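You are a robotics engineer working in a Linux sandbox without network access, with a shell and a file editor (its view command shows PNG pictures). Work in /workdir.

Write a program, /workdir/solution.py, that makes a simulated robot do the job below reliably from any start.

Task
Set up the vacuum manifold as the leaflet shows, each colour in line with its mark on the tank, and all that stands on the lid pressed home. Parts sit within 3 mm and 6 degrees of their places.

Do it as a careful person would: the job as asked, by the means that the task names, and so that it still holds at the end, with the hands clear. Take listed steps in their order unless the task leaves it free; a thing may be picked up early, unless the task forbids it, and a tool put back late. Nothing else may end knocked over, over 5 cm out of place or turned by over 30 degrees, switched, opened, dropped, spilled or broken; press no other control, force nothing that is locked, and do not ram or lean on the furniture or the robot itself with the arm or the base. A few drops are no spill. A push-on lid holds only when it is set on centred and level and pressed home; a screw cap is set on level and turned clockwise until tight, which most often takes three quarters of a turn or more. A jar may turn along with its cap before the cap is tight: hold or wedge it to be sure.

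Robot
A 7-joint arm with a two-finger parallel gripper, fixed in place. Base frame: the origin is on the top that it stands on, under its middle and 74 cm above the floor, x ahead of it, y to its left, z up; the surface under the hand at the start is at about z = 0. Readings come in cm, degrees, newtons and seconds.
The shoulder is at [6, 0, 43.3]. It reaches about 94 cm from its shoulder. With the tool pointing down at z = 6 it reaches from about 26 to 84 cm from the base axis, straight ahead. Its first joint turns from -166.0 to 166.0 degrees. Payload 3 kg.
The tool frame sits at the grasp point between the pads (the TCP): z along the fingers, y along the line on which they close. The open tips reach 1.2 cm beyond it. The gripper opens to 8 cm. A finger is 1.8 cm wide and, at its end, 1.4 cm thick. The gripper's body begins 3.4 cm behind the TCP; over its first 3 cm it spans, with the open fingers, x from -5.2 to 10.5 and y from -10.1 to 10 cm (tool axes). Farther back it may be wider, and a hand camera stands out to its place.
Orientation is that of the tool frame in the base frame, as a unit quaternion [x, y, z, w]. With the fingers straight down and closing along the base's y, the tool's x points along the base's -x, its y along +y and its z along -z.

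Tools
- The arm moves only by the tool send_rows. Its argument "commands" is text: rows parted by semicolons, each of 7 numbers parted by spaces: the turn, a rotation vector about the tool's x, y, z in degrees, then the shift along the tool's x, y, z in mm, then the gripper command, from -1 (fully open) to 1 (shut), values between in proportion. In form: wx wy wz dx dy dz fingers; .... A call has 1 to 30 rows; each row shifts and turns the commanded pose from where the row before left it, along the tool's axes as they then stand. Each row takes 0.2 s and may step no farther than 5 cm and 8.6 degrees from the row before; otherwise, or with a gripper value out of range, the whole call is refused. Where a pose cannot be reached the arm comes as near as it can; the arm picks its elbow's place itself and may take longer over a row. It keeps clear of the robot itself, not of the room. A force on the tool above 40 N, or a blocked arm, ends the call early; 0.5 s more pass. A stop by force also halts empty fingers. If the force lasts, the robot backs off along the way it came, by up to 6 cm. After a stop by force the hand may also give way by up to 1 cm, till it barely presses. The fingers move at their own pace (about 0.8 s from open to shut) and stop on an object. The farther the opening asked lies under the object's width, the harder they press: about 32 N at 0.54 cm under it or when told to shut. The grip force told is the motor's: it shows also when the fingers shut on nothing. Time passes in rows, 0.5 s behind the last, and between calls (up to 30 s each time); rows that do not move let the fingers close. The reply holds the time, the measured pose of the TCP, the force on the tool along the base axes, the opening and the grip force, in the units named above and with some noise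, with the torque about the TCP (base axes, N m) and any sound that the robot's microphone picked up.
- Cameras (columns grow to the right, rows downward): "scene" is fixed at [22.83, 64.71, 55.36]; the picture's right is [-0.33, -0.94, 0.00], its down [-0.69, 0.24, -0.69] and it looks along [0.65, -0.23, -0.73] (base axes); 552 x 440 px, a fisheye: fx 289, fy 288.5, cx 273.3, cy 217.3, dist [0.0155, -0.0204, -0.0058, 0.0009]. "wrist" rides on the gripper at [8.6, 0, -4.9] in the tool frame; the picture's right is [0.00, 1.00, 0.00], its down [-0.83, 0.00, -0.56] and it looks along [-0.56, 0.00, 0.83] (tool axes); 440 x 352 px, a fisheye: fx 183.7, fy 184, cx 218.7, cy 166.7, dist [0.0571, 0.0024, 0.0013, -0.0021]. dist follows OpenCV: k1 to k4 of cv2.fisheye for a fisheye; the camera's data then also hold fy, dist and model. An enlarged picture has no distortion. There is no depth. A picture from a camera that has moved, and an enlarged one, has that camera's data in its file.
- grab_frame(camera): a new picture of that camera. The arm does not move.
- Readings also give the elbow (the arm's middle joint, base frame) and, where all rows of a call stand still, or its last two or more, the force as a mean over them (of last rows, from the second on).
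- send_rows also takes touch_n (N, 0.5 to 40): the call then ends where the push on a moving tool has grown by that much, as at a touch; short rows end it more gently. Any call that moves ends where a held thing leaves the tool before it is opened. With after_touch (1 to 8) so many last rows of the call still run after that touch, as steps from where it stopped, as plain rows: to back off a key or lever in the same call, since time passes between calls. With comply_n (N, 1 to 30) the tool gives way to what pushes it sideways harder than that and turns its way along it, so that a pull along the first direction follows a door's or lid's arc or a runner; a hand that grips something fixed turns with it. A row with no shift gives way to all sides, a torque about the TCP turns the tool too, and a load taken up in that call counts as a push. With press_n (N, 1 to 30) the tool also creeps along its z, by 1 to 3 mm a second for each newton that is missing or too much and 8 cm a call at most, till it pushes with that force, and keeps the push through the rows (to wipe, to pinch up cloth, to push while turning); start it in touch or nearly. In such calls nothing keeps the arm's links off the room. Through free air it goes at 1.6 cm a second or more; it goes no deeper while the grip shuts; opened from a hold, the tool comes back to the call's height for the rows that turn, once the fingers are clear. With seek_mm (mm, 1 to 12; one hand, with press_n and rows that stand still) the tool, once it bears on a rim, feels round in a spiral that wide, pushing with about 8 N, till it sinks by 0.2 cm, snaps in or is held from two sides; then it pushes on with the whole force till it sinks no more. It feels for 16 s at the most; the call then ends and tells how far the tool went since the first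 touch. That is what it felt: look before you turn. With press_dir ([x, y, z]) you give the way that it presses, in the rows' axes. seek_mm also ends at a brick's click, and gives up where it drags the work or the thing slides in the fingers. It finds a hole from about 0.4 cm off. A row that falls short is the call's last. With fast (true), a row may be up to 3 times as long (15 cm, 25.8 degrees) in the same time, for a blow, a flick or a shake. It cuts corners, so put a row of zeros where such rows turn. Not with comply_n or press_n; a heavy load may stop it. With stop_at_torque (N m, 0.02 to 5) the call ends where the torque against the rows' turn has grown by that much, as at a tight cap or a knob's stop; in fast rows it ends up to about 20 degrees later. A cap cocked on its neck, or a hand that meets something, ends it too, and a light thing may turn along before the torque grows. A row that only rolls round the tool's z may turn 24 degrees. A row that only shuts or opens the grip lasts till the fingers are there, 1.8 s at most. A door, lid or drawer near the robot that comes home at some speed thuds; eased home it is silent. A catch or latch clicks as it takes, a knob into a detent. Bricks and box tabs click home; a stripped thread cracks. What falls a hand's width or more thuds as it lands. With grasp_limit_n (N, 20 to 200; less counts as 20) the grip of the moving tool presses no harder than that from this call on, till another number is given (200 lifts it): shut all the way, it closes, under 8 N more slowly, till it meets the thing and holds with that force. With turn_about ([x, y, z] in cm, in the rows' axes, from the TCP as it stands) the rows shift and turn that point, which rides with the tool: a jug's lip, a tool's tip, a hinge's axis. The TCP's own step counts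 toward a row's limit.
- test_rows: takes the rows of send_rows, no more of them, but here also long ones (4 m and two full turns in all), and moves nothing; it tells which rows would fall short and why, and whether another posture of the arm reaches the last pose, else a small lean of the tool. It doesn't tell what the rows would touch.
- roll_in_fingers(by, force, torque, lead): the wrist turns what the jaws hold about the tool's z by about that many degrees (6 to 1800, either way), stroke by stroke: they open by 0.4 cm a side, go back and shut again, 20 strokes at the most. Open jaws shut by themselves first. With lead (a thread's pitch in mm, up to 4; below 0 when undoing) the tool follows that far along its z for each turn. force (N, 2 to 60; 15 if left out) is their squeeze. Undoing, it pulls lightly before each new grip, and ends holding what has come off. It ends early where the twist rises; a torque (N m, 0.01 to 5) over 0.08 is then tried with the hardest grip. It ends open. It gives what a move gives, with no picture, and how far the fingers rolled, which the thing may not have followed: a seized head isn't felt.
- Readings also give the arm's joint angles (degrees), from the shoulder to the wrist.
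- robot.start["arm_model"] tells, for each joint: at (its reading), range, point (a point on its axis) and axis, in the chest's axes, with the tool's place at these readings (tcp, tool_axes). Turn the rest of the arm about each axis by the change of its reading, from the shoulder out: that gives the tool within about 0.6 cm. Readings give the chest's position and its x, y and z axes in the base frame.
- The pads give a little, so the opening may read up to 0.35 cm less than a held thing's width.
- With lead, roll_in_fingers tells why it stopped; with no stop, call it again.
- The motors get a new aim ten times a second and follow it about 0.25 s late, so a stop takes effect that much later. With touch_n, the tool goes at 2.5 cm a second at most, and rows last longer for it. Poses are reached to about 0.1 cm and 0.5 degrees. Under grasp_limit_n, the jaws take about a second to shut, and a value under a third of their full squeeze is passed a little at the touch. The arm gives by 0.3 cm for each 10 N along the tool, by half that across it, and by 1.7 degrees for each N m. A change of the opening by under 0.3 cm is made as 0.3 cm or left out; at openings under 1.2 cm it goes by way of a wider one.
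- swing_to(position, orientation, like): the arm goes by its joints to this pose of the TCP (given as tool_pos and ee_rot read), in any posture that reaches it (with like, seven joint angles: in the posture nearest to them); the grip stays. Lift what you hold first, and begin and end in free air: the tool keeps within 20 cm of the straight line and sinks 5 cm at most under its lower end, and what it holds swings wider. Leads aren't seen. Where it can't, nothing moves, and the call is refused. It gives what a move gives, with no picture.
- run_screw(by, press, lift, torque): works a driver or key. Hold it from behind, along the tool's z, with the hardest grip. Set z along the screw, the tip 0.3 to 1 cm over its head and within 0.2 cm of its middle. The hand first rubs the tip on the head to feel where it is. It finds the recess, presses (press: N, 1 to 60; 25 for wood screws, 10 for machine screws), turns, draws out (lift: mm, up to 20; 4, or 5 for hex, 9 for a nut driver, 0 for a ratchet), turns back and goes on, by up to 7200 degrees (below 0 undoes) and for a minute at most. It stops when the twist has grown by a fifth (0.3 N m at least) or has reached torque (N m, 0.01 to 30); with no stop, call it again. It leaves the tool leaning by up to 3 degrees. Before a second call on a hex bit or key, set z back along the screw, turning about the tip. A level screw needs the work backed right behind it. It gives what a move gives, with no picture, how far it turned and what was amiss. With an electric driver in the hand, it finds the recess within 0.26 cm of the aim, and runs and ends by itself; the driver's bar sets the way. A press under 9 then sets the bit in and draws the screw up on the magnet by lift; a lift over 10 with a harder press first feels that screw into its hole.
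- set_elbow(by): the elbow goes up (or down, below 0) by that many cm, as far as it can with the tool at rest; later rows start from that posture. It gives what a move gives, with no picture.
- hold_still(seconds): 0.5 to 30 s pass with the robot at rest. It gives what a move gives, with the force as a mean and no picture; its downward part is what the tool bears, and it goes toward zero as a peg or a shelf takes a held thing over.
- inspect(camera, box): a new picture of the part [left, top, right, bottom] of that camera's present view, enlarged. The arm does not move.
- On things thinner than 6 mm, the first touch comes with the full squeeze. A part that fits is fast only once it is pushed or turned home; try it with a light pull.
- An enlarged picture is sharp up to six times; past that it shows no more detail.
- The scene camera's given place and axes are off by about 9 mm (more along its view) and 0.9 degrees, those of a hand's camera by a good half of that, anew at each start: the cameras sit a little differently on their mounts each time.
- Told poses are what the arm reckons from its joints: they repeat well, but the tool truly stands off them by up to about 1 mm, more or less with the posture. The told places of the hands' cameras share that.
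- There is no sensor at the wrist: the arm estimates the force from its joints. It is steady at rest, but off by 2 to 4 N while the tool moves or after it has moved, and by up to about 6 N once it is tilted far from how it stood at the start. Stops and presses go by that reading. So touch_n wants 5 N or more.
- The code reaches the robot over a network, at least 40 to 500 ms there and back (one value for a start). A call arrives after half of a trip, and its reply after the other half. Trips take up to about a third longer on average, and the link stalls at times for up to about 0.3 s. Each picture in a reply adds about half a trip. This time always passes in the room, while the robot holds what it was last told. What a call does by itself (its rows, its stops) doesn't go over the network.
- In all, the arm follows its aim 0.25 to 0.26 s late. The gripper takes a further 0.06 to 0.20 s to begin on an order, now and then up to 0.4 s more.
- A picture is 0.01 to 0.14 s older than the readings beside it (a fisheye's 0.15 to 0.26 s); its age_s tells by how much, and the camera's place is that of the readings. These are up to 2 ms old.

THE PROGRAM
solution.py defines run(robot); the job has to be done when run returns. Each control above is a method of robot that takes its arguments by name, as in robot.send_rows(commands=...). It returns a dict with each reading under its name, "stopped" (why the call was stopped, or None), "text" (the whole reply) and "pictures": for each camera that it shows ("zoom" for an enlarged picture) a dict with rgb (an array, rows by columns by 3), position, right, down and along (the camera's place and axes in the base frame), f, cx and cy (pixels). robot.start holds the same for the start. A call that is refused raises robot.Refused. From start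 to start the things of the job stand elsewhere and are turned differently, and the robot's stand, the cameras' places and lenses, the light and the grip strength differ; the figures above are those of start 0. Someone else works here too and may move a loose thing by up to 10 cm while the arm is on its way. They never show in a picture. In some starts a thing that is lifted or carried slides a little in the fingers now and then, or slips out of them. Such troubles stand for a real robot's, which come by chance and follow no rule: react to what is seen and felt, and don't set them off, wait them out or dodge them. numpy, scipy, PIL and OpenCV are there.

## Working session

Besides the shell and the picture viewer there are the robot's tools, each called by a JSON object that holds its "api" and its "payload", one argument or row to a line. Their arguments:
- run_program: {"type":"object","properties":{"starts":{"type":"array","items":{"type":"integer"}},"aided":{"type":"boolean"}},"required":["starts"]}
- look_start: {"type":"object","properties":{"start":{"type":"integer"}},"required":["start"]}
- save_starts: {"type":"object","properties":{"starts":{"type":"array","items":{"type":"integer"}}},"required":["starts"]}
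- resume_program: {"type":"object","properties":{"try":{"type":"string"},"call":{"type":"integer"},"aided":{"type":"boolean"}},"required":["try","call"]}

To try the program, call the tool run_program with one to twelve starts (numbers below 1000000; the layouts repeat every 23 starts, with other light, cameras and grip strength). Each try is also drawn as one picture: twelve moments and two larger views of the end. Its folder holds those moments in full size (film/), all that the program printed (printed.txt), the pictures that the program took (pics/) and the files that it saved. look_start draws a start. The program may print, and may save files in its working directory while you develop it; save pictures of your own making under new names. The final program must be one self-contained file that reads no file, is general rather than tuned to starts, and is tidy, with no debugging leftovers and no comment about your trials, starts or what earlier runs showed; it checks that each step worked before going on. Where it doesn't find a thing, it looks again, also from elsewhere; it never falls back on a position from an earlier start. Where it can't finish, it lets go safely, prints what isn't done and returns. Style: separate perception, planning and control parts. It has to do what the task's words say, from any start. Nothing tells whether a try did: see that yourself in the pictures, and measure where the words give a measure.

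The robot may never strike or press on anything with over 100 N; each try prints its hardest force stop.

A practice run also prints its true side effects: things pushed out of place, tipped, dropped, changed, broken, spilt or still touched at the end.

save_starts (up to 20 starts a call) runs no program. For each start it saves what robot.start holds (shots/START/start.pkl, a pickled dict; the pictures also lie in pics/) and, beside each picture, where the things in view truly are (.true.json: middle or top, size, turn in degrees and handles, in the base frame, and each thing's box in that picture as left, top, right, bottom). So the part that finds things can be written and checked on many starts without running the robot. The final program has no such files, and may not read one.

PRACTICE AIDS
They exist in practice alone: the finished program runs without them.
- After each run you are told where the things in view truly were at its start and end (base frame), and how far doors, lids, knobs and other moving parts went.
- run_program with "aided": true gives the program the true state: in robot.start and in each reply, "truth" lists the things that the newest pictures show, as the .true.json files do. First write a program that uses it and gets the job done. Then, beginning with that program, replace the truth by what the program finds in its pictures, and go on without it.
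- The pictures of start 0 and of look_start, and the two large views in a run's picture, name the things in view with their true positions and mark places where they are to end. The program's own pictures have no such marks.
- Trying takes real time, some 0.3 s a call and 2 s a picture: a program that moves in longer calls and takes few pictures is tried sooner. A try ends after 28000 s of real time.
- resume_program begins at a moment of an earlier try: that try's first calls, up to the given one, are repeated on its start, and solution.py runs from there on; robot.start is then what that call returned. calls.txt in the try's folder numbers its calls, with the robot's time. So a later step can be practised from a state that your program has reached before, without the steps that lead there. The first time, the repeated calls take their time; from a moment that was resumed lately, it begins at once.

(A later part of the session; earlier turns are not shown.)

```bash
cd /workdir; ls; ls runs | tail -20; wc -l src/*.py; for d in runs/017_start*; do echo "== $d"; cat $d/events.txt; done
```

```text
dev
pics
runs
shots
solution.py
src
src_old
src_old2
src_old3
start0
v
015_start21
015_start22
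015_start5
015_start8
016_start0
016_start11
016_start15
016_start16
016_start18
016_start2
016_start22
016_start4
016_start6
016_start9
017_start23
017_start24
017_start25
017_start26
017_start27
017_start28
  169 src/a_base.py
  346 src/b_models.py
  296 src/c_percept.py
  277 src/d_plan.py
  148 src/e_control.py
  531 src/f_job.py
 1767 total
== runs/017_start23
29 heard: thud [-17.6, 5.8, 10.0, 141.1, 4.5, 25.5, -23.7]
30 SLIP carrier at [ 65.62 -11.61  26.93]
30 Trying again, because it slipped out of the fingers.
40 GAVE UP carrier the carrier is nowhere to be seen [([65.7, -7.5, 2.8], 106, 162.0)]
== runs/017_start24
65 heard: thud [-56.6, 13.2, 2.9, 127.7, -1.0, 39.1, 39.6]
66 SLIP yellow vial at [ 43.96 -44.24  26.85]
66 Trying again, because it slipped out of the fingers.
71 not right yellow vial  0.85 n 255 [ 0.03 -0.02  0.02 -0.    0.   -0.01]
221 GAVE UP yellow vial the yellow vial has fallen and is nowhere to be seen [([43.4, -44.3, 11.5], 0, 99.0)]
230 heard: thud [-32.8, 18.3, -5.9, 119.7, 2.6, 41.8, 20.4]
231 SLIP green vial at [ 51.74 -36.39  24.41]
231 Trying again, because it slipped out of the fingers.
235    TRUE seated green vial [ 0.52  0.   -0.06] yaw 0.5 tilt 13/0.0
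235 not right green vial  0.09 n 17 [ 0.08 -0.02 -0.05  0.29 -0.09 -0.  ]
343 FOUND green vial on None toppled False [ 52.12 -35.56  -0.  ] tilt 5 calls 112
343    err (array([-0.14, -0.42,  0.51]), 13)
352    TRUE held green vial [-0.22  0.03 -0.23] yaw -35.8 tilt 3/0.4
355    TRUE held green vial [-0.21  0.08 -0.16] yaw -36.4 tilt 3/0.2
359 sought vial True [-0.44  0.38 -0.2 ]
362 RECOVERED green vial
371 heard: thud [-51.0, -1.3, -4.3, 147.6, 0.8, 34.0, 36.3]
372 SLIP blue vial at [ 31.29 -36.41  26.92]
372 Trying again, because it slipped out of the fingers.
376    TRUE seated blue vial [ 0.03  0.21 -0.26] yaw -38.3 tilt 16/0.0
376 not right blue vial  0.38 n 49 [-0.39  0.    0.45  0.27 -1.13  0.  ]
520 GAVE UP blue vial the blue vial has fallen and is nowhere to be seen [([31.5, -36.2, 4.8], 16, 94.0)]
535 heard: thud [-69.8, 30.3, 15.2, 124.3, -15.1, 40.0, 4.9]
536    TRUE held lid [-0.2   0.02 -0.12] yaw 0.9 tilt 12/0.4
699    TRUE held blue tap [ 0.03 -0.08 -0.07] yaw -27.1 tilt 2/0.4
702    TRUE held blue tap [ 0.02 -0.02 -0.03] yaw -26.6 tilt 1/0.4
705 sought tap True [-0.35 -0.06 -0.16]
711 Trying again, because the blue tap is not where it was.
715 not right blue tap  0.67 n 489 [-0.    0.   -0.04  0.    0.    0.17]
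768 GAVE UP blue tap the blue tap has fallen and is nowhere to be seen [([26.9, -36.6, 10.2], 90, -152.0)]
775 heard: thud [-48.0, -23.6, 18.1, 169.7, 13.3, 33.7, 13.6]
776 SLIP red cartridge at [ 32.68 -17.52  24.35]
776 Trying again, because it slipped out of the fingers.
783 not right red cartridge  0.91 n 240 [ 0.   -0.02  0.04  0.   -0.    0.18]
795 FOUND red cartridge on None toppled True [ 23.1  -22.21   0.94] tilt 89 calls 19
795    err (array([ 0.02, -0.  , -0.21]), 89)
805 out of reach, approached as far as the arm can: row 21 (row 21: the ar [-54.2, 70.0, 15.7, 32.5, -15.2, 129.1, -180.4]
805 Trying again, because the arm fell short of its aim.
806 out of reach, approached as far as the arm can: row 2 (row 2: the arm  [-49.7, 68.0, 2.6, 29.2, -5.6, 133.2, -184.1]
806 Trying again, because the arm fell short of its aim.
807 out of reach, approached as far as the arm can: row 2 (row 2: the arm  [-49.6, 67.9, 2.4, 25.6, -5.6, 136.6, -184.4]
807 Trying again, because the arm fell short of its aim.
808 out of reach, approached as far as the arm can: row 1 (row 1: the arm  [-48.8, 65.4, -0.1, 27.9, -3.8, 136.8, -185.0]
808 Trying again, because the arm fell short of its aim.
810 out of reach, approached as far as the arm can: row 1 (row 1: the arm  [-48.7, 65.8, -0.7, 25.7, -3.5, 138.6, -185.3]
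810 Trying again, because the arm fell short of its aim.
812 out of reach, approached as far as the arm can: row 1 (row 1: the arm  [-48.5, 66.0, -0.8, 25.6, -3.8, 138.5, -185.9]
812 Trying again, because the arm fell short of its aim.
814 out of reach, approached as far as the arm can: row 1 (row 1: the arm  [-48.8, 65.8, 0.6, 26.2, -5.2, 138.5, -186.1]
814 Trying again, because the arm fell short of its aim.
814 GAVE UP red cartridge the red cartridge could not be put in its place [([44.1, -46.0, 34.2], 9, -112.0)]
829 SLIP yellow cartridge at [ 38.24 -44.07  26.95]
829 Trying again, because it slipped out of the fingers.
833 not right yellow cartridge  0.72 n 747 [ 0.02 -0.02 -0.04  0.   -0.   -0.05]
878 FOUND yellow cartridge on None toppled True [ 53.29 -33.39   2.83] tilt 90 calls 49
878    err (array([-0.02, -0.01, -0.24]), 90)
883 heard: thud [-33.0, 24.8, -15.4, 117.4, 52.5, 55.3, 48.7]
883 stopped in row 10: the held thing left the tool [-33.0, 24.8, -15.4, 117.4, 52.5, 55.3, 48.7]
883 Trying again, because it slipped out of the fingers.
895 FOUND yellow cartridge on None toppled True [ 48.87 -37.92   2.76] tilt 89 calls 12
895    err (array([ 0.11, -0.03, -0.23]), 89)
912 RECOVERED yellow cartridge
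941 heard: thud [-32.3, 1.0, -8.0, 144.4, 0.3, 34.7, 75.3]
942 SLIP blue cartridge at [ 41.19 -29.87  24.34]
942 Trying again, because it slipped out of the fingers.
947 not right blue cartridge  0.73 n 666 [ 0.07  0.02 -0.04 -0.   -0.   -0.09]
951 not right blue cartridge  0.92 n 69 [ 0.02  0.02  0.01 -0.    0.   -0.01]
963 FOUND blue cartridge on None toppled True [ 39.97 -35.53   0.38] tilt 79 calls 21
963    err (array([0.04, 0.12, 0.08]), 82)
963 GAVE UP blue cartridge there is no free way to the blue cartridge [([37.2, -33.8, 1.1], 82, 125.0)]
== runs/017_start25
82 SLIP green vial at [63.35 -2.45 13.8 ]
82 Trying again, because it slipped out of the fingers.
88 FOUND green vial on vial tray toppled False [63.42 -2.49  0.44] tilt 0 calls 6
88    err (array([-0.22, -0.01, -0.04]), 0)
105 RECOVERED green vial
131 heard: thud [-52.5, 6.7, -5.7, 170.5, -31.3, 10.0, -194.5]
132 SLIP lid at [ 21.45 -20.9   12.06]
132 Trying again, because it slipped out of the fingers.
137 FOUND lid on None toppled False [ 21.39 -21.1    0.  ] tilt 0 calls 5
137    err (array([0.01, 0.2 , 0.  ]), 0)
156 RECOVERED lid
167 heard: thud [-1.8, 4.4, -12.3, 140.0, -18.7, 37.1, -74.5]
168 SLIP gauge at [51.74 -7.1  27.14]
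168 Trying again, because it slipped out of the fingers.
172 not right gauge  0.79 n 406 [-0.08  0.08 -0.05  0.    0.    0.06]
281 GAVE UP gauge the gauge has fallen and is nowhere to be seen []
319 sought stopper True [-0.12  0.12 -0.06]
441 SLIP red cartridge at [32.33  3.15 14.21]
441 Trying again, because it slipped out of the fingers.
448 not right red cartridge  0.91 n 195 [ 0.01 -0.02  0.01  0.    0.    0.12]
461 FOUND red cartridge on None toppled True [32.14  2.83  2.71] tilt 90 calls 20
461    err (array([-0.13,  0.14, -0.11]), 90)
488 Trying again, because the red cartridge is not where it was.
494 not right red cartridge  0.66 n 561 [ 0.   -0.01 -0.05  0.   -0.    0.25]
617 GAVE UP red cartridge the red cartridge has fallen and is nowhere to be seen [([63.3, -16.1, 10.4], 90, -62.0)]
626 heard: thud [-1.6, -18.3, -2.8, 170.8, 0.7, 31.6, 11.5]
627 SLIP yellow cartridge at [36.16 -1.85 16.25]
627 Trying again, because it slipped out of the fingers.
634 not right yellow cartridge  0.89 n 369 [-0.01  0.03  0.04  0.    0.   -0.16]
646 FOUND yellow cartridge on None toppled True [36.27 -2.56  2.7 ] tilt 89 calls 19
646    err (array([-0.07,  0.06, -0.17]), 89)
646 GAVE UP yellow cartridge there is no free way to the yellow cartridge [([39.4, -1.7, 2.6], 89, 106.0)]
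676 SLIP blue cartridge at [ 45.46 -13.83  27.  ]
676 Trying again, because it slipped out of the fingers.
680 not right blue cartridge  0.80 n 698 [ 0.05  0.02 -0.01  0.    0.    0.12]
685 not right blue cartridge  0.89 n 58 [-0.02  0.05  0.   -0.    0.    0.04]
697 FOUND blue cartridge on None toppled True [ 43.75 -26.97   0.89] tilt 88 calls 21
697    err (array([-0.17,  0.14, -0.11]), 88)
700 Trying again, because the hand touched something on its way to the blue cartridge.
705 Trying again, because the hand touched something on its way to the blue cartridge.
709 Trying again, because the hand touched something on its way to the blue cartridge.
713 Trying again, because the hand touched something on its way to the blue cartridge.
717 Trying again, because the hand touched something on its way to the blue cartridge.
721 Trying again, because the hand touched something on its way to the blue cartridge.
725 Trying again, because the hand touched something on its way to the blue cartridge.
725 GAVE UP blue cartridge the blue cartridge could not be put in its place [([41.2, -29.2, 0.9], 88, 133.0)]
== runs/017_start26
145 SLIP gauge at [30.68 15.93 13.84]
145 Trying again, because it slipped out of the fingers.
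151 not right gauge  0.88 n 487 [ 0.    0.05  0.04  0.   -0.   -0.04]
173 FOUND gauge on None toppled False [30.37 15.75  1.86] tilt 3 calls 28
173    err None
196 twist gauge -76.9
224 RECOVERED gauge
270 heard: thud [12.5, 36.0, -1.3, 90.6, 1.0, 53.8, 1.2]
271 SLIP red tap at [74.19 13.83 24.08]
271 Trying again, because it slipped out of the fingers.
278    TRUE seated red tap [-0.42 -2.02  0.49] yaw -62.6 tilt 90/0.0
278 not right red tap  0.00 n 0 [0. 0. 0. 0. 0. 0.]
293 FOUND red tap on None toppled True [73.93 14.1   2.55] tilt 90 calls 22
293    err (array([ 0.07,  0.02, -0.05]), 90)
293 GAVE UP red tap there is no free way to the red tap [([72.3, 13.2, 2.5], 90, 127.0)]
330 SLIP green tap at [79.17 14.64 12.15]
330 Trying again, because it slipped out of the fingers.
337    TRUE seated green tap [0.49 1.89 0.43] yaw 113.3 tilt 90/0.0
337 not right green tap  0.00 n 0 [0. 0. 0. 0. 0. 0.]
351 FOUND green tap on None toppled True [79.25 14.75  2.68] tilt 90 calls 21
351    err (array([-0.31,  0.47, -0.17]), 90)
351 GAVE UP green tap there is no free way to the green tap [([80.7, 16.0, 2.5], 90, -57.0)]
391 heard: thud [2.0, 5.5, -3.5, 137.6, -0.2, 40.6, -6.7]
392 SLIP yellow cartridge at [50.62  3.71 27.05]
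392 Trying again, because it slipped out of the fingers.
396 not right yellow cartridge  0.82 n 624 [-0.01  0.06 -0.04 -0.   -0.   -0.04]
406 FOUND yellow cartridge on None toppled True [54.31  1.11  0.97] tilt 89 calls 14
406    err (array([ 0.09,  0.02, -0.24]), 89)
421 RECOVERED yellow cartridge
== runs/017_start27
31 SLIP carrier at [70.06 46.05  6.94]
31 Trying again, because it slipped out of the fingers.
35 FOUND carrier on None toppled False [69.98 45.92  0.  ] tilt 0 calls 4
35    err (array([ 0.02, -0.02,  0.  ]), 0)
53 RECOVERED carrier
79 heard: thud [28.2, 13.6, 3.1, 126.7, -1.2, 39.6, 26.3]
80 SLIP yellow vial at [54.67 31.69 27.12]
80 Trying again, because it slipped out of the fingers.
85 not right yellow vial  0.83 n 244 [ 0.   -0.04  0.03  0.    0.    0.03]
256 GAVE UP yellow vial the yellow vial has fallen and is nowhere to be seen [([53.0, 33.0, 9.2], 60, -153.0)]
283 SLIP blue vial at [56.06 50.62 11.03]
283 Trying again, because it slipped out of the fingers.
289 FOUND blue vial on vial tray toppled False [56.11 50.61  0.44] tilt 0 calls 6
289    err (array([-0.11,  0.09, -0.04]), 0)
301    TRUE held blue vial [0.04 0.08 0.41] yaw 0.6 tilt 0/0.3
301 slid blue vial [-0.   -0.   -0.49  0.   -0.    0.  ]
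309 RECOVERED blue vial
326 sought lid False [ 0.28 -0.07  0.91]
327 Trying again, because the lid did not go in.
331 stopped in row 27: the force on the tool passed its limit at 40 N (the [27.4, 39.4, -29.9, 158.8, -65.4, -11.4, 23.3]
342 slid lid [-0.1  -0.07 -0.23 -0.16  0.76  0.06]
389 SLIP stopper at [28.88 31.49  4.91]
389 Trying again, because it slipped out of the fingers.
395 FOUND stopper on cartridge tray toppled False [29.01 31.47  1.04] tilt 0 calls 6
395    err (array([-0.11,  0.03,  0.01]), 0)
415 RECOVERED stopper
426 heard: thud, thud [30.8, -3.9, -5.7, 150.9, -0.6, 33.2, -25.1]
427 SLIP stopper at [43.49 19.8  26.95]
427 Trying again, because it slipped out of the fingers.
431 not right stopper  0.74 n 236 [ 0.04 -0.17 -0.04  0.    0.    0.43]
441 FOUND stopper on None toppled True [40.57 24.96  0.88] tilt 90 calls 14
441    err None
441 GAVE UP stopper there is no free way to the stopper [([57.2, 33.7, 11.1], 0, -176.0)]
481    TRUE held yellow tap [-0.02 -0.    0.34] yaw -0.1 tilt 0/0.3
481 slid yellow tap [-0.    0.   -0.28  0.    0.    0.  ]
520 twist green tap -3.5
578 SLIP red cartridge at [51.8  30.48 27.03]
578 Trying again, because it slipped out of the fingers.
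582 not right red cartridge  0.80 n 663 [ 0.01  0.14 -0.06 -0.   -0.   -0.04]
592 FOUND red cartridge on None toppled True [40.35 40.24  0.88] tilt 88 calls 14
592    err (array([ 0.01,  0.05, -0.08]), 88)
600 out of reach, approached as far as the arm can: row 21 (row 21: the ar [39.0, 71.8, -3.2, 27.1, -5.4, 126.5, -191.6]
600 Trying again, because the arm fell short of its aim.
601 out of reach, approached as far as the arm can: row 2 (row 2: the arm  [39.1, 68.3, -2.9, 29.3, -5.8, 127.7, -191.7]
601 Trying again, because the arm fell short of its aim.
602 out of reach, approached as far as the arm can: row 1 (row 1: the arm  [39.0, 70.8, -2.8, 21.7, -6.4, 132.7, -193.0]
602 Trying again, because the arm fell short of its aim.
603 out of reach, approached as far as the arm can: row 1 (row 1: the arm  [40.2, 67.2, -6.5, 26.7, -3.6, 131.3, -193.6]
603 Trying again, because the arm fell short of its aim.
604 out of reach, approached as far as the arm can: row 1 (row 1: the arm  [40.2, 66.4, -6.4, 26.9, -3.7, 131.9, -193.7]
604 Trying again, because the arm fell short of its aim.
606 out of reach, approached as far as the arm can: row 1 (row 1: the arm  [40.4, 65.1, -7.0, 26.4, -3.7, 133.4, -194.0]
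606 Trying again, because the arm fell short of its aim.
608 out of reach, approached as far as the arm can: row 1 (row 1: the arm  [40.2, 68.5, -7.2, 21.7, -3.8, 134.9, -194.8]
608 Trying again, because the arm fell short of its aim.
608 GAVE UP red cartridge the red cartridge could not be put in its place [([56.5, 35.5, 31.9], 4, -14.0)]
622 SLIP yellow cartridge at [29.92 24.14 10.87]
622 Trying again, because it slipped out of the fingers.
629 not right yellow cartridge  0.90 n 356 [0.04 0.02 0.06 0.   0.   0.05]
647 FOUND yellow cartridge on None toppled True [29.92 24.09  2.74] tilt 89 calls 25
647    err (array([-0.  ,  0.03, -0.2 ]), 89)
647 GAVE UP yellow cartridge there is no free way to the yellow cartridge [([27.1, 22.4, 2.6], 89, -61.0)]
656 SLIP green cartridge at [26.64 20.28  8.17]
656 Trying again, because it slipped out of the fingers.
663 FOUND green cartridge on cartridge tray toppled False [26.83 20.26  1.02] tilt 0 calls 7
663    err (array([-0.02,  0.14, -0.02]), 0)
683 RECOVERED green cartridge
691 SLIP blue cartridge at [33.19 27.98 21.58]
691 Trying again, because it slipped out of the fingers.
698 FOUND blue cartridge on cartridge tray toppled False [33.21 27.9   1.  ] tilt 0 calls 7
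698    err (array([ 0.09,  0.09, -0.  ]), 0)
718 RECOVERED blue cartridge
== runs/017_start28
75 slid yellow vial [-0.   -0.   -0.28 -0.    0.   -0.  ]
93 heard: thud [19.1, 13.8, 17.2, 127.5, -6.5, 39.5, -72.0]
94 SLIP green vial at [50.6  35.51 27.02]
94 Trying again, because it slipped out of the fingers.
99 not right green vial  0.89 n 267 [ 0.08 -0.02  0.08 -0.   -0.   -0.01]
151 FOUND green vial on None toppled False [50.31 34.25  0.18] tilt 0 calls 57
151    err (array([-0.  ,  0.05, -0.18]), 0)
168 RECOVERED green vial
213 SLIP gauge at [21.15 25.97 10.83]
213 Trying again, because it slipped out of the fingers.
220 not right gauge  0.85 n 414 [-0.05 -0.    0.03  0.   -0.   -0.36]
254 FOUND gauge on None toppled False [21.98 26.92  0.34] tilt 6 calls 41
254    err (array([-0.22, -0.31,  0.82]), 32)
267    TRUE held gauge [-0.1   0.48 -0.82] yaw -65.6 tilt 32/0.3
267    TRUE held-after gauge [-0.21  0.48 -2.28] yaw -65.6 tilt 32/0.3
267 slid gauge [ 0.    0.01 -1.47 -0.    0.   -0.  ]
270    TRUE held gauge [-0.23  0.47 -2.3 ] yaw -66.1 tilt 32/0.2
278 Trying again, because the gauge is not where it was.
282    TRUE seated gauge [ 0.65 -0.23 -0.47] yaw -73.1 tilt 39/0.0
282 not right gauge  0.40 n 59 [-0.11  0.2   0.26 -0.32 -0.18  0.  ]
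335 GAVE UP gauge the gauge has fallen and is nowhere to be seen [([50.3, 26.9, 13.0], 39, 139.0)]
365 slid stopper [ 0.   -0.   -0.28  0.   -0.   -0.  ]
381 heard: thud [45.3, 55.3, 3.8, 64.7, -7.9, 48.9, 19.9]
382 SLIP red tap at [60.78 59.33 15.13]
382 Trying again, because it slipped out of the fingers.
389    TRUE seated red tap [0.38 2.1  0.45] yaw 106.2 tilt 90/0.0
389 not right red tap  0.00 n 0 [0. 0. 0. 0. 0. 0.]
405 FOUND red tap on None toppled True [61.15 59.41  2.69] tilt 90 calls 23
405    err (array([-0.43,  0.46, -0.18]), 90)
405 GAVE UP red tap there is no free way to the red tap [([62.2, 61.1, 2.5], 90, -42.0)]
414 heard: thud [59.9, 40.0, -13.4, 84.9, 10.5, 56.7, 11.5]
415 SLIP yellow tap at [52.37 54.15 21.  ]
415 Trying again, because it slipped out of the fingers.
421 not right yellow tap  0.81 n 157 [-0.   -0.04  0.04 -0.   -0.    0.02]
535 GAVE UP yellow tap the yellow tap has fallen and is nowhere to be seen [([49.1, 53.1, 1.9], 138, 42.0)]
548    TRUE held green tap [ 0.07 -0.01  0.13] yaw -4.9 tilt 2/0.1
552    TRUE held green tap [0.06 0.05 0.1 ] yaw -4.9 tilt 1/0.1
552    TRUE held-after green tap [ 0.23  0.05 -0.13] yaw -4.9 tilt 1/0.1
552 slid green tap [-0.   -0.   -0.28  0.    0.    0.  ]
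560 twist green tap -159.8
649 heard: thud [33.8, -3.7, 14.8, 150.5, 1.4, 33.3, -43.3]
650 SLIP blue cartridge at [34.47 31.96 24.29]
650 Trying again, because it slipped out of the fingers.
654 not right blue cartridge  0.89 n 190 [ 0.02 -0.02  0.04  0.    0.   -0.24]
665 FOUND blue cartridge on None toppled True [35.49 35.1   1.1 ] tilt 89 calls 15
665    err (array([ 0.01,  0.08, -0.35]), 89)
665 GAVE UP blue cartridge there is no free way to the blue cartridge [([38.8, 35.3, 0.8], 89, 91.0)]
```

```bash
cd /workdir; cat src/a_base.py src/b_models.py
```

```text
"""Sets up the vacuum manifold as its leaflet shows.

The carrier goes into the tank, the vials into the carrier and the lid onto the tank; then
the gauge, the stoppers, the taps and the cartridges are pressed home on the lid.

Lengths are in cm. A pose is a 4 x 4 matrix. The frame of the tank, the carrier and the lid
has x towards the blue end and y away from the side that bears the tank's colour marks.
"""
import heapq
import itertools
from collections import namedtuple

import cv2
import numpy as np
from scipy.spatial.transform import Rotation


class Trouble(Exception):
    """A step did not work; it may be tried again."""


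class Dropped(Trouble):
    """The fingers no longer hold what they held."""


class Lost(Trouble):
    """A thing is not where it was last seen."""

    def __init__(self, thing):
        super().__init__(f"the {thing.name} is not where it was")
        self.thing = thing


class Stuck(Exception):
    """The job cannot be carried on."""


# ======================================================================================
# Geometry
# ======================================================================================

SHOULDER = np.array([6.0, 0.0])


def shift(x=0.0, y=0.0, z=0.0, yaw=0.0):
    """An upright pose; yaw is in degrees."""
    c, s = np.cos(np.radians(yaw)), np.sin(np.radians(yaw))
    return np.array([[c, -s, 0, x], [s, c, 0, y], [0, 0, 1, z], [0, 0, 0, 1.0]])


def nudge(step):
    """The pose made of a shift and a rotation vector in degrees."""
    pose = shift(*step[:3])
    pose[:3, :3] = cv2.Rodrigues(np.radians(np.asarray(step[3:6], float)))[0]
    return pose


def step_between(start, end):
    """The shift and the rotation vector that lead from one pose to another, in its axes."""
    between = invert(start) @ end
    turn = Rotation.from_matrix(between[:3, :3]).as_rotvec(degrees=True)
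    return np.r_[between[:3, 3], turn]


def invert(pose):
    return np.linalg.inv(pose)


def apply(pose, points):
    return np.asarray(points, float) @ pose[:3, :3].T + pose[:3, 3]


def raised(pose, by):
    return shift(z=by) @ pose


def at_height(pose, z):
    return raised(pose, z - pose[2, 3])


def wrapped(angle, middle=0.0):
    return (angle - middle + 180) % 360 - 180 + middle


def yaw_of(pose):
    return np.degrees(np.arctan2(pose[1, 0], pose[0, 0]))


def tilt_of(pose):
    return np.degrees(np.arccos(np.clip(pose[2, 2], -1, 1)))


def hand_pose(point, heading, lean=0.0):
    """The tool at a point, its camera facing the heading, its fingers leaning that way."""
    return shift(*point, heading) @ nudge([0, 0, 0, 0, 180 - lean, 0])


def heading_of(hand):
    return np.degrees(np.arctan2(-hand[0, 1], hand[1, 1]))


def to_polar(hand):
    """Radius and azimuth about the shoulder, height, the wrist's twist and the lean."""
    x, y = hand[:2, 3] - SHOULDER
    azimuth, heading = np.degrees(np.arctan2(y, x)), heading_of(hand)
    fingers = (shift(yaw=-heading) @ hand)[:3, 2]
    return np.array([np.hypot(x, y), azimuth, hand[2, 3], wrapped(azimuth - heading, -45),
                     np.degrees(np.arctan2(fingers[0], -fingers[2]))])


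def from_polar(radius, azimuth, z, twist=0.0, lean=0.0):
    x, y = SHOULDER + radius * shift(yaw=azimuth)[:2, 0]
    return hand_pose([x, y, z], azimuth - twist, lean)


class Block:
    """A box or a post that the hand must keep off. Unless it is clear it blocks the view."""

    def __init__(self, pose, half, rounding=0.0, clear=False):
        self.pose, self.half = pose, np.asarray(half, float)
        self.rounding, self.clear = rounding, clear

    @classmethod
    def box(cls, x, y, half_x, half_y, bottom, top, rounding=0.0):
        return cls(shift(x, y, (bottom + top) / 2), [half_x, half_y, (top - bottom) / 2], rounding)

    @classmethod
    def post(cls, x, y, radius, bottom, top):
        return cls.box(x, y, radius, radius, bottom, top, radius)

    def placed(self, pose):
        return Block(pose @ self.pose, self.half, self.rounding, self.clear)

    def corners(self):
        return apply(self.pose, np.array(list(itertools.product((-1, 1), repeat=3))) * self.half)

    def skin(self, spacing):
        """Points on the block's faces."""
        lines = [np.linspace(-h, h, int(np.ceil(2 * h / spacing)) + 1) for h in self.half]
        grid = np.stack(np.meshgrid(*lines), -1).reshape(-1, 3)
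        grid = grid[np.isclose(np.abs(grid), self.half).any(1)]
        if self.rounding:
            reach = np.linalg.norm(grid[:, :2], axis=1, keepdims=True)
            grid[:, :2] *= self.rounding / np.maximum(reach, self.rounding)
        return apply(self.pose, grid)

    def distance(self, points):
        """How far each point lies outside the block."""
        local = self.pose[:3, :3].T @ (points - self.pose[:3, 3]).T
        x, y, z = np.maximum(np.abs(local) - self.half[:, None]
                             + [[self.rounding], [self.rounding], [0]], 0)
        return np.sqrt(np.maximum(np.sqrt(x * x + y * y) - self.rounding, 0) ** 2 + z * z)

    def hides(self, points, eye):
        """Which points the block hides from an eye; those on its own faces stay visible."""
        local, half = invert(self.pose), self.half - 0.1
        points = apply(local, points)
        ray = apply(local, eye) - points + 1e-9
        first, second = (-half - points) / ray, (half - points) / ray
        enter, leave = np.minimum(first, second).max(1), np.maximum(first, second).min(1)
        if self.rounding:
            square = (ray[:, :2] ** 2).sum(1)
            middle = -(points[:, :2] * ray[:, :2]).sum(1) / square
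            chord = middle ** 2 + (half[0] ** 2 - (points[:, :2] ** 2).sum(1)) / square
            chord = np.sqrt(np.maximum(chord, 0))
            enter, leave = np.maximum(enter, middle - chord), np.minimum(leave, middle + chord)
        return np.maximum(enter, 0) < np.minimum(leave, 1)


# ======================================================================================
# Models: the measures of the kit and of the robot, and the edges that a camera sees
# ======================================================================================

TONES = {name: np.array(weights, float) for name, weights in dict(
    red=(1, -1, 0), yellow=(.5, .5, -1), green=(-1, 1, 0), blue=(-1, 0, 1),
    white=(0, 0, 1), light=(.4, .4, .2), dark=(-.4, -.4, -.2), any=(0, 0, 0)).items()}
HUES = dict(red=2, yellow=48, green=130, blue=215)
STATIONS = dict(red=-6.8, yellow=-3.6, green=3.6, blue=6.8)
END_PORTS = (-10.0, 10.0)
TRAY_COLUMNS, TRAY_ROW, TRAY_TOP = (-7.5, -2.5, 2.5, 7.5), 2.75, 1.8
TANK_FLOOR, TANK_RIM, MARK_HEIGHT = 1.2, 8.6, 1.65
CARRIER_FLOOR, CARRIER_TOP, CARRIER_WIDTH = 0.4, 3.2, 5.9
LID_SPIGOT, LID_TOP, PORT_TOP, SOCKET_TOP = 0.6, 1.8, 2.7, 3.8

# height: from foot to top; entry: how deep the foot goes into its seat; grip: the height
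# of the TCP over the foot; lean_rise: what it grows by for each degree that the hand leans;
# width: between the pads; push: the force, in N, under which it slides in; slack: how far
# short of home it may then stand; snaps: it is a push fit; keyed: its turn matters.
Kind = namedtuple("Kind", "name height entry grip lean_rise width push slack snaps keyed")
CARRIER = Kind("carrier", 6.4, TANK_RIM - TANK_FLOOR, 6.2, 0.005, 1.3, 7, 0.45, False, True)
VIAL = Kind("vial", 5.8, CARRIER_TOP - CARRIER_FLOOR, 5.8, 0.02, 1.6, 7, 0.45, False, False)
LID = Kind("lid", SOCKET_TOP, LID_SPIGOT, 3.3, 0.01, 2.44, 7, 0.18, False, True)
GAUGE = Kind("gauge", 3.7, 1.1, 3.2, 0.0, 3.95, 7, 0.4, True, True)
STOPPER = Kind("stopper", 2.5, 0.8, 2.3, 0.01, 1.26, 7, 0.3, True, False)
TAP = Kind("tap", 3.8, 0.8, 3.65, 0.01, 1.26, 7, 0.3, True, True)
CARTRIDGE = Kind("cartridge", 6.6, 0.8, 5.5, 0.0, 1.56, 14, 0.35, True, False)
COLOURED_BANDS = {VIAL: (4.0, 5.4), TAP: (2.4, 3.7), CARTRIDGE: (3.2, 6.2)}
# The sections of a part from its foot up: top, radius and tone (None: the part's colour).
PROFILES = {VIAL: [(3.6, 0.8, "any"), (5.62, 0.81, None)],
            STOPPER: [(0.8, 0.2, "white"), (2.5, 0.63, "dark")],
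            TAP: [(0.8, 0.2, "white"), (3.8, 0.63, None)],
            CARTRIDGE: [(0.8, 0.2, "white"), (2.62, 0.78, "white"), (6.65, 0.78, None)]}

SHOULDER_HEIGHT, ARM_LENGTHS, ELBOW_OFFSET = 43.3, (31.6, 38.4), 8.25
WRIST_OFFSET, HAND_LENGTH, FINGER_TIP, CAMERA_OFFSET = 8.8, 20.7, 1.2, 8.6
JOINT_RANGES = np.array([[-160, 160], [-96, 96], [-160, 160], [36, 172.5], [-120, 120],
                         [-30, 175], [-204, 114]])
STAND_PLATE = Block.box(-2.6, 4.3, 17.4, 17.4, 6.7, 10.0)
STAND = [STAND_PLATE, Block.post(0, 0, 11.0, 0, 6.7), Block.post(*SHOULDER, 8.5, 10.0, 50.0)]
HAND_BODY = [Block.box(0, 0, 2.1, 10.3, -11.5, -3.4), Block.box(-4.2, 0, 1.1, 2.0, -8.8, -4.4),
             Block(nudge([9.45, 0, -6.6, 0, -34, 0]), [1.7, 2.0, 1.3])]
WRIST = Block.post(0, 0, 5.2, -26.0, -11.5)
BEHIND_TANK = Block.box(-3, 26, 21, 10, 0, 27)  # where the leaflet stands, in the tank's frame


def finger_blocks(opening):
    """The pads and the slanting shanks of the two fingers, in the tool frame."""
    blocks = []
    for side in (-1, 1):
        blocks.append(Block.box(0, side * (opening / 2 + 0.73), 0.9, 0.73, -0.7, 1.2))
        blocks.append(Block(nudge([0, side * (opening / 2 + 1.8), -1.7, side * 33, 0, 0]),
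                            [1.05, 0.35, 1.25]))
    return blocks


Samples = namedtuple("Samples", "points tangents outward tones")


class Outline:
    """Points on a thing's edges. Each has a tone that is stronger inside than outside."""

    def __init__(self):
        self.rows = np.zeros((0, 5, 3))
        self.tubes = []

    def _add(self, points, tangents, outward, tone, facing):
        columns = np.broadcast_arrays(points, tangents, outward, tone, facing)
        self.rows = np.concatenate([self.rows, np.stack(columns, 1)])
        return self

    @staticmethod
    def _circle(x, y, z, radius, count):
        angles = np.arange(count) * 2 * np.pi / count
        radial = np.c_[np.cos(angles), np.sin(angles), np.zeros(count)]
        return [x, y, z] + radius * radial, np.cross([0, 0, 1], radial), radial

    def disc(self, x, y, z, radius, tone, count=24, far_only=False):
        """The border of a level disc."""
        points, tangents, radial = self._circle(x, y, z, radius, count)
        return self._add(points, tangents, radial, tone, [0, 0, 0.2] - radial * far_only)

    def hem(self, z, radius, tone, way, count=40):
        """The lower (way -1) or upper (way 1) border of a band round the z axis."""
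        points, tangents, radial = self._circle(0, 0, z, radius, count)
        return self._add(points, tangents, [0, 0, way], tone, radial)

    def line(self, start, end, outward, tone, count, facing=(0, 0, 0)):
        start, end = np.array(start, float), np.array(end, float)
        points = np.linspace(start, end, count + 2)[1:-1]
        return self._add(points, (end - start) / np.linalg.norm(end - start), outward, tone, facing)

    def rectangle(self, half_x, half_y, z, tone, facing=0, counts=(22, 12)):
        """The border of a level plate; facing 1 keeps its near sides, -1 its far sides."""
        for side in (-1, 1):
            across, along = np.array([0, side, 0]), np.array([side, 0, 0])
            self.line([-half_x, side * half_y, z], [half_x, side * half_y, z], across, tone,
                      counts[0], facing * across)
            self.line([side * half_x, -half_y, z], [side * half_x, half_y, z], along, tone,
                      counts[1], facing * along)
        return self

    def tube(self, bottom, top, radius, tone, count=8):
        """The two flanks of a cylinder round the z axis."""
        self.tubes.append((np.eye(4), np.linspace(bottom, top, count + 2)[1:-1], radius, tone))
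        return self

    def join(self, other, pose):
        rows = other.rows.copy()
        rows[:, 0] = apply(pose, rows[:, 0])
        rows[:, [1, 2, 4]] = rows[:, [1, 2, 4]] @ pose[:3, :3].T
        self.rows = np.concatenate([self.rows, rows])
        self.tubes += [(pose @ tube[0],) + tube[1:] for tube in other.tubes]
        return self

    def rims(self):
        """The outline without the flanks of its cylinders."""
        outline = Outline()
        outline.rows = self.rows
        return outline

    def seen_from(self, eye):
        """The samples that face an eye, given in the thing's frame."""
        sight = eye - self.rows[:, 0]
        sight /= np.linalg.norm(sight, axis=1, keepdims=True)
        grazing = np.where(np.abs(self.rows[:, 2, 2]) > 0.5, 0.2, 0.0)
        rows = [self.rows[(self.rows[:, 4] * sight).sum(1) >= grazing, :4]]
        for pose, heights, radius, tone in self.tubes:
            x, y, _ = apply(invert(pose), eye)
            if np.hypot(x, y) < 3 * radius:
                continue
            for side in (-1, 1):
                angle = np.arctan2(y, x) + side * np.arccos(radius / np.hypot(x, y))
                outward = pose[:3, :3] @ [np.cos(angle), np.sin(angle), 0]
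                points = pose[:3, 3] + radius * outward + np.outer(heights, pose[:3, 2])
                rows.append(np.stack(np.broadcast_arrays(points, pose[:3, 2], outward, tone), 1))
        return Samples(*np.concatenate(rows).transpose(1, 0, 2))


class Thing:
    """Something on the bench. It stands by itself, or at a seat on its holder."""

    def __init__(self, name, outline, blocks, level, kind=None, colour=None):
        self.name, self.outline, self.own_blocks, self.level = name, outline, blocks, level
        self.kind, self.colour = kind, colour
        self.holder, self.seat, self.toppled = None, None, False
        self.small = kind not in (None, CARRIER, LID)

    @property
    def pose(self):
        if self.holder is None or self.seat is None:
            return self.seat
        return self.holder.pose @ self.seat

    def put(self, pose, holder=None):
        self.holder = holder
        self.seat = pose if holder is None or pose is None else invert(holder.pose) @ pose

    def seen_at(self, pose):
        """Notes a new place; whatever bears the thing has moved along with it."""
        if self.holder is None:
            self.seat = pose
        else:
            self.holder.seen_at(pose @ invert(self.seat))

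    def root(self):
        """What stands on the bench and bears the thing."""
        return self if self.holder is None else self.holder.root()

    def landmark(self):
        """The large thing that shows best where this one stands: itself or what bears it."""
        return self.holder and self.holder.landmark() if self.small else self

    def depth(self):
        """How far the thing has to rise to come free of what holds it."""
        return 0.0 if self.holder is None else self.holder.level - self.seat[2, 3]

    def blocks(self, pose=None):
        pose = self.pose if pose is None else pose
        return [] if pose is None else [block.placed(pose) for block in self.own_blocks]

    def corners(self, pose=None):
        return np.concatenate([block.corners() for block in self.blocks(pose)])


def make_tank():
    outline = Outline().rectangle(11.7, 4.0, TANK_RIM, TONES["dark"])
    outline.rectangle(11.0, 3.3, TANK_RIM, TONES["light"])
    blocks = [Block.box(0, 0, 12.5, 5.0, 0, 0.8), Block.box(13.1, 0, 1.5, 0.8, 5.0, 7.0)]
    for side in (-1, 1):
        blocks.append(Block.box(0, side * 3.65, 11.7, 0.35, TANK_RIM - 0.6, TANK_RIM))
        blocks.append(Block.box(side * 11.35, 0, 0.35, 4.0, TANK_RIM - 0.6, TANK_RIM))
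        for wall in (Block.box(0, side * 3.65, 11.7, 0.35, 0.8, TANK_RIM - 0.6),
                     Block.box(side * 11.35, 0, 0.35, 4.0, 0.8, TANK_RIM - 0.6)):
            blocks.append(Block(wall.pose, wall.half, clear=True))
    return Thing("tank", outline, blocks, TANK_RIM)


def colour_rings(z, outer, inner):
    outline = Outline()
    for colour, x in STATIONS.items():
        outline.disc(x, 0, z, outer, TONES[colour]).disc(x, 0, z, inner, -TONES[colour], 18)
    return outline


def make_carrier():
    outline = colour_rings(CARRIER_TOP, 1.5, 0.95)
    outline.rectangle(10.8, 2.9, CARRIER_TOP, TONES["white"], -1, (14, 6))
    blocks = [Block.box(0, 0, 10.8, 3.1, 0, CARRIER_TOP),
              Block.box(0, 0, 1.1, 0.65, CARRIER_TOP, CARRIER.height)]
    return Thing("carrier", outline, blocks, CARRIER_TOP, CARRIER)


def make_lid():
    outline = colour_rings(LID_TOP, 1.42, 0.87)
    outline.rectangle(11.7, 3.98, LID_TOP, TONES["white"], -1, (14, 6))
    blocks = [Block.box(0, 0, 11.7, 4.0, 0, LID_TOP), Block.post(0, 0, 1.22, LID_TOP, SOCKET_TOP)]
    for x in (*STATIONS.values(), *END_PORTS):
        outline.disc(x, 0, PORT_TOP - 0.08, 0.21, TONES["dark"], 8)
        blocks.append(Block.post(x, 0, 0.55, LID_TOP, PORT_TOP - 0.03))
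    return Thing("lid", outline, blocks, LID_TOP, LID)


def make_part(kind, colour=None):
    """A small part, in a frame at its foot."""
    outline, tone = Outline(), TONES.get(colour)
    if kind is VIAL:
        outline.tube(3.6, 5.6, 0.81, tone).hem(3.6, 0.81, tone, -1).hem(5.62, 0.81, tone, 1)
        outline.disc(0, 0, 5.8, 0.8, TONES["any"], 24, True)
        blocks = [Block.post(0, 0, 0.8, 0, 5.8)]
    elif kind is TAP:
        outline.tube(0.8, 1.5, 0.63, tone, 4).tube(2.4, 3.8, 0.63, tone, 6)
        outline.hem(0.8, 0.63, tone, -1).disc(0, 0, 3.8, 0.63, tone, 24, True)
        outline.disc(0, 0, 3.72, 0.21, -tone, 10)
        blocks = [Block.post(0, 0, 0.63, 0.8, 3.8), Block.box(0, -0.35, 0.35, 1.2, 1.5, 2.2),
                  Block.box(0, -1.35, 0.8, 0.15, 1.55, 2.15)]
    elif kind is CARTRIDGE:
        outline.tube(2.8, 6.0, 0.78, tone, 12).hem(2.65, 0.78, tone, -1)
        outline.disc(0, 0, 6.65, 0.635, -tone).disc(0, 0, 6.65, 1.0, tone, 24, True)
        blocks = [Block.post(0, 0, 0.78, 0.8, 6.4), Block.post(0, 0, 1.0, 6.4, 6.65)]
    elif kind is STOPPER:
        outline.tube(1.0, 2.4, 0.63, TONES["dark"]).hem(0.95, 0.63, TONES["dark"], -1)
        outline.disc(0, 0, 2.55, 0.63, TONES["dark"], 24, True)
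        blocks = [Block.post(0, 0, 0.63, 0.8, 2.5)]
    else:
        outline.disc(0, 0, 3.8, 1.84, TONES["white"], 32).hem(2.05, 1.97, TONES["any"], -1)
        outline.disc(0, 0, 3.8, 1.9, TONES["any"], 32, True)
        blocks = [Block.post(0, 0, 2.0, 2.0, 3.75), Block.post(0, 0, 0.6, 1.1, 2.0)]
    name = kind.name if colour is None else f"{colour} {kind.name}"
    return Thing(name, outline, blocks, kind.height, kind, colour)


# A way in which a part may come to rest on a level top. Its outline and the part's pose are
# given in an upright frame on that top; level is the height at which most edges lie.
Posture = namedtuple("Posture", "outline level part_pose")


def postures(part):
    """How a part may be found after a fall: on its foot, or lying along x."""
    kind, side, bottom = part.kind, Outline(), 0.0
    standing = Posture(part.outline, part.outline.rows[:, 0, 2].mean(), np.eye(4))
    for top, radius, tone in PROFILES.get(kind, []):
        tone, count = TONES[tone or part.colour], int(30 * radius)
        side.tube(bottom, top, radius, tone, int(4 * (top - bottom)))
        side.hem(bottom, radius, tone, -1, count).hem(top, radius, tone, 1, count)
        bottom = top
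    on_side = nudge([-kind.height / 2, 0, kind.width / 2, 0, 90, 0])
    lying = Posture(Outline().join(side, on_side), kind.width / 2, on_side)
    return [standing] * (kind in (VIAL, GAUGE)) + [lying] * (kind in PROFILES)


def lever_outline():
    """A tap's lever from above: the handle and the barrel that bears it."""
    tone, z = TONES["any"], 1.95
    outline = Outline().line([-0.8, -1.37, z], [0.8, -1.37, z], [0, -1, 0], tone, 12)
    for side in (-1, 1):
        outline.line([side * 0.4, -1.1, z], [side * 0.8, -1.1, z], [0, 1, 0], tone, 4)
        outline.line([side * 0.8, -1.37, z], [side * 0.8, -1.1, z], [side, 0, 0], tone, 2)
        outline.line([side * 0.36, -1.1, 1.85], [side * 0.36, -0.7, 1.85], [side, 0, 0], tone, 3)
    return outline


def needle_outline():
    """The red needle on the gauge's dial."""
    needle = Outline()
    for side in (-1, 1):
        y = side * 0.05
        needle.line([0.1, y, 3.8], [1.3, y, 3.8], [0, side, 0], TONES["red"], 12)
    return Outline().join(needle, shift(yaw=-45))


POINTERS = {TAP: lever_outline(), GAUGE: needle_outline()}


def make_tray():
    outline = Outline().rectangle(10.0, 5.0, TRAY_TOP, TONES["dark"], -1, (26, 16))
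    return Thing("tray", outline, [Block.box(0, 0, 10.0, 5.0, 0, TRAY_TOP)], TRAY_TOP)


def tray_row(side, depth, columns=TRAY_COLUMNS):
    return [shift(x, side * TRAY_ROW, TRAY_TOP - depth) for x in columns]


TRAY_PLANS = {
    "vial tray": {VIAL: tray_row(1, 1.4), TAP: tray_row(-1, TAP.entry)},
    "cartridge tray": {CARTRIDGE: tray_row(1, CARTRIDGE.entry),
                       STOPPER: tray_row(-1, STOPPER.entry, TRAY_COLUMNS[:2]),
                       GAUGE: tray_row(-1, GAUGE.entry, [6.0])},
}


class Bench:
    """All that is known of the things and of their places."""

    def __init__(self):
        self.tank, self.carrier, self.lid = make_tank(), make_carrier(), make_lid()
        self.trays = []
        self.things = [self.tank, self.carrier, self.lid]

    def parts(self, kind, colour=None):
        return [thing for thing in self.things if thing.kind is kind and thing.colour == colour]

    def family(self, thing):
        """The thing and all that it bears."""
        borne = [self.family(other) for other in self.things if other.holder is thing]
        return sum(borne, [thing])

    def held(self):
        return [thing for thing in self.things
                if thing.holder is not None and not isinstance(thing.holder, Thing)]

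    def blocks(self, without=()):
        """The blocks of all that stands, the robot's own stand among it."""
        without = [*without, *self.held()]
        return STAND + [block for thing in self.things if thing not in without
                        for block in thing.blocks()]

    def outline(self, thing):
        """The edges of the thing and of all that sits on it without play, in its frame."""
        outline = Outline().join(thing.outline, np.eye(4))
        for other in self.things:
            if other.holder is thing and thing not in (self.tank, self.carrier):
                outline.join(self.outline(other), other.seat)
        return outline
```

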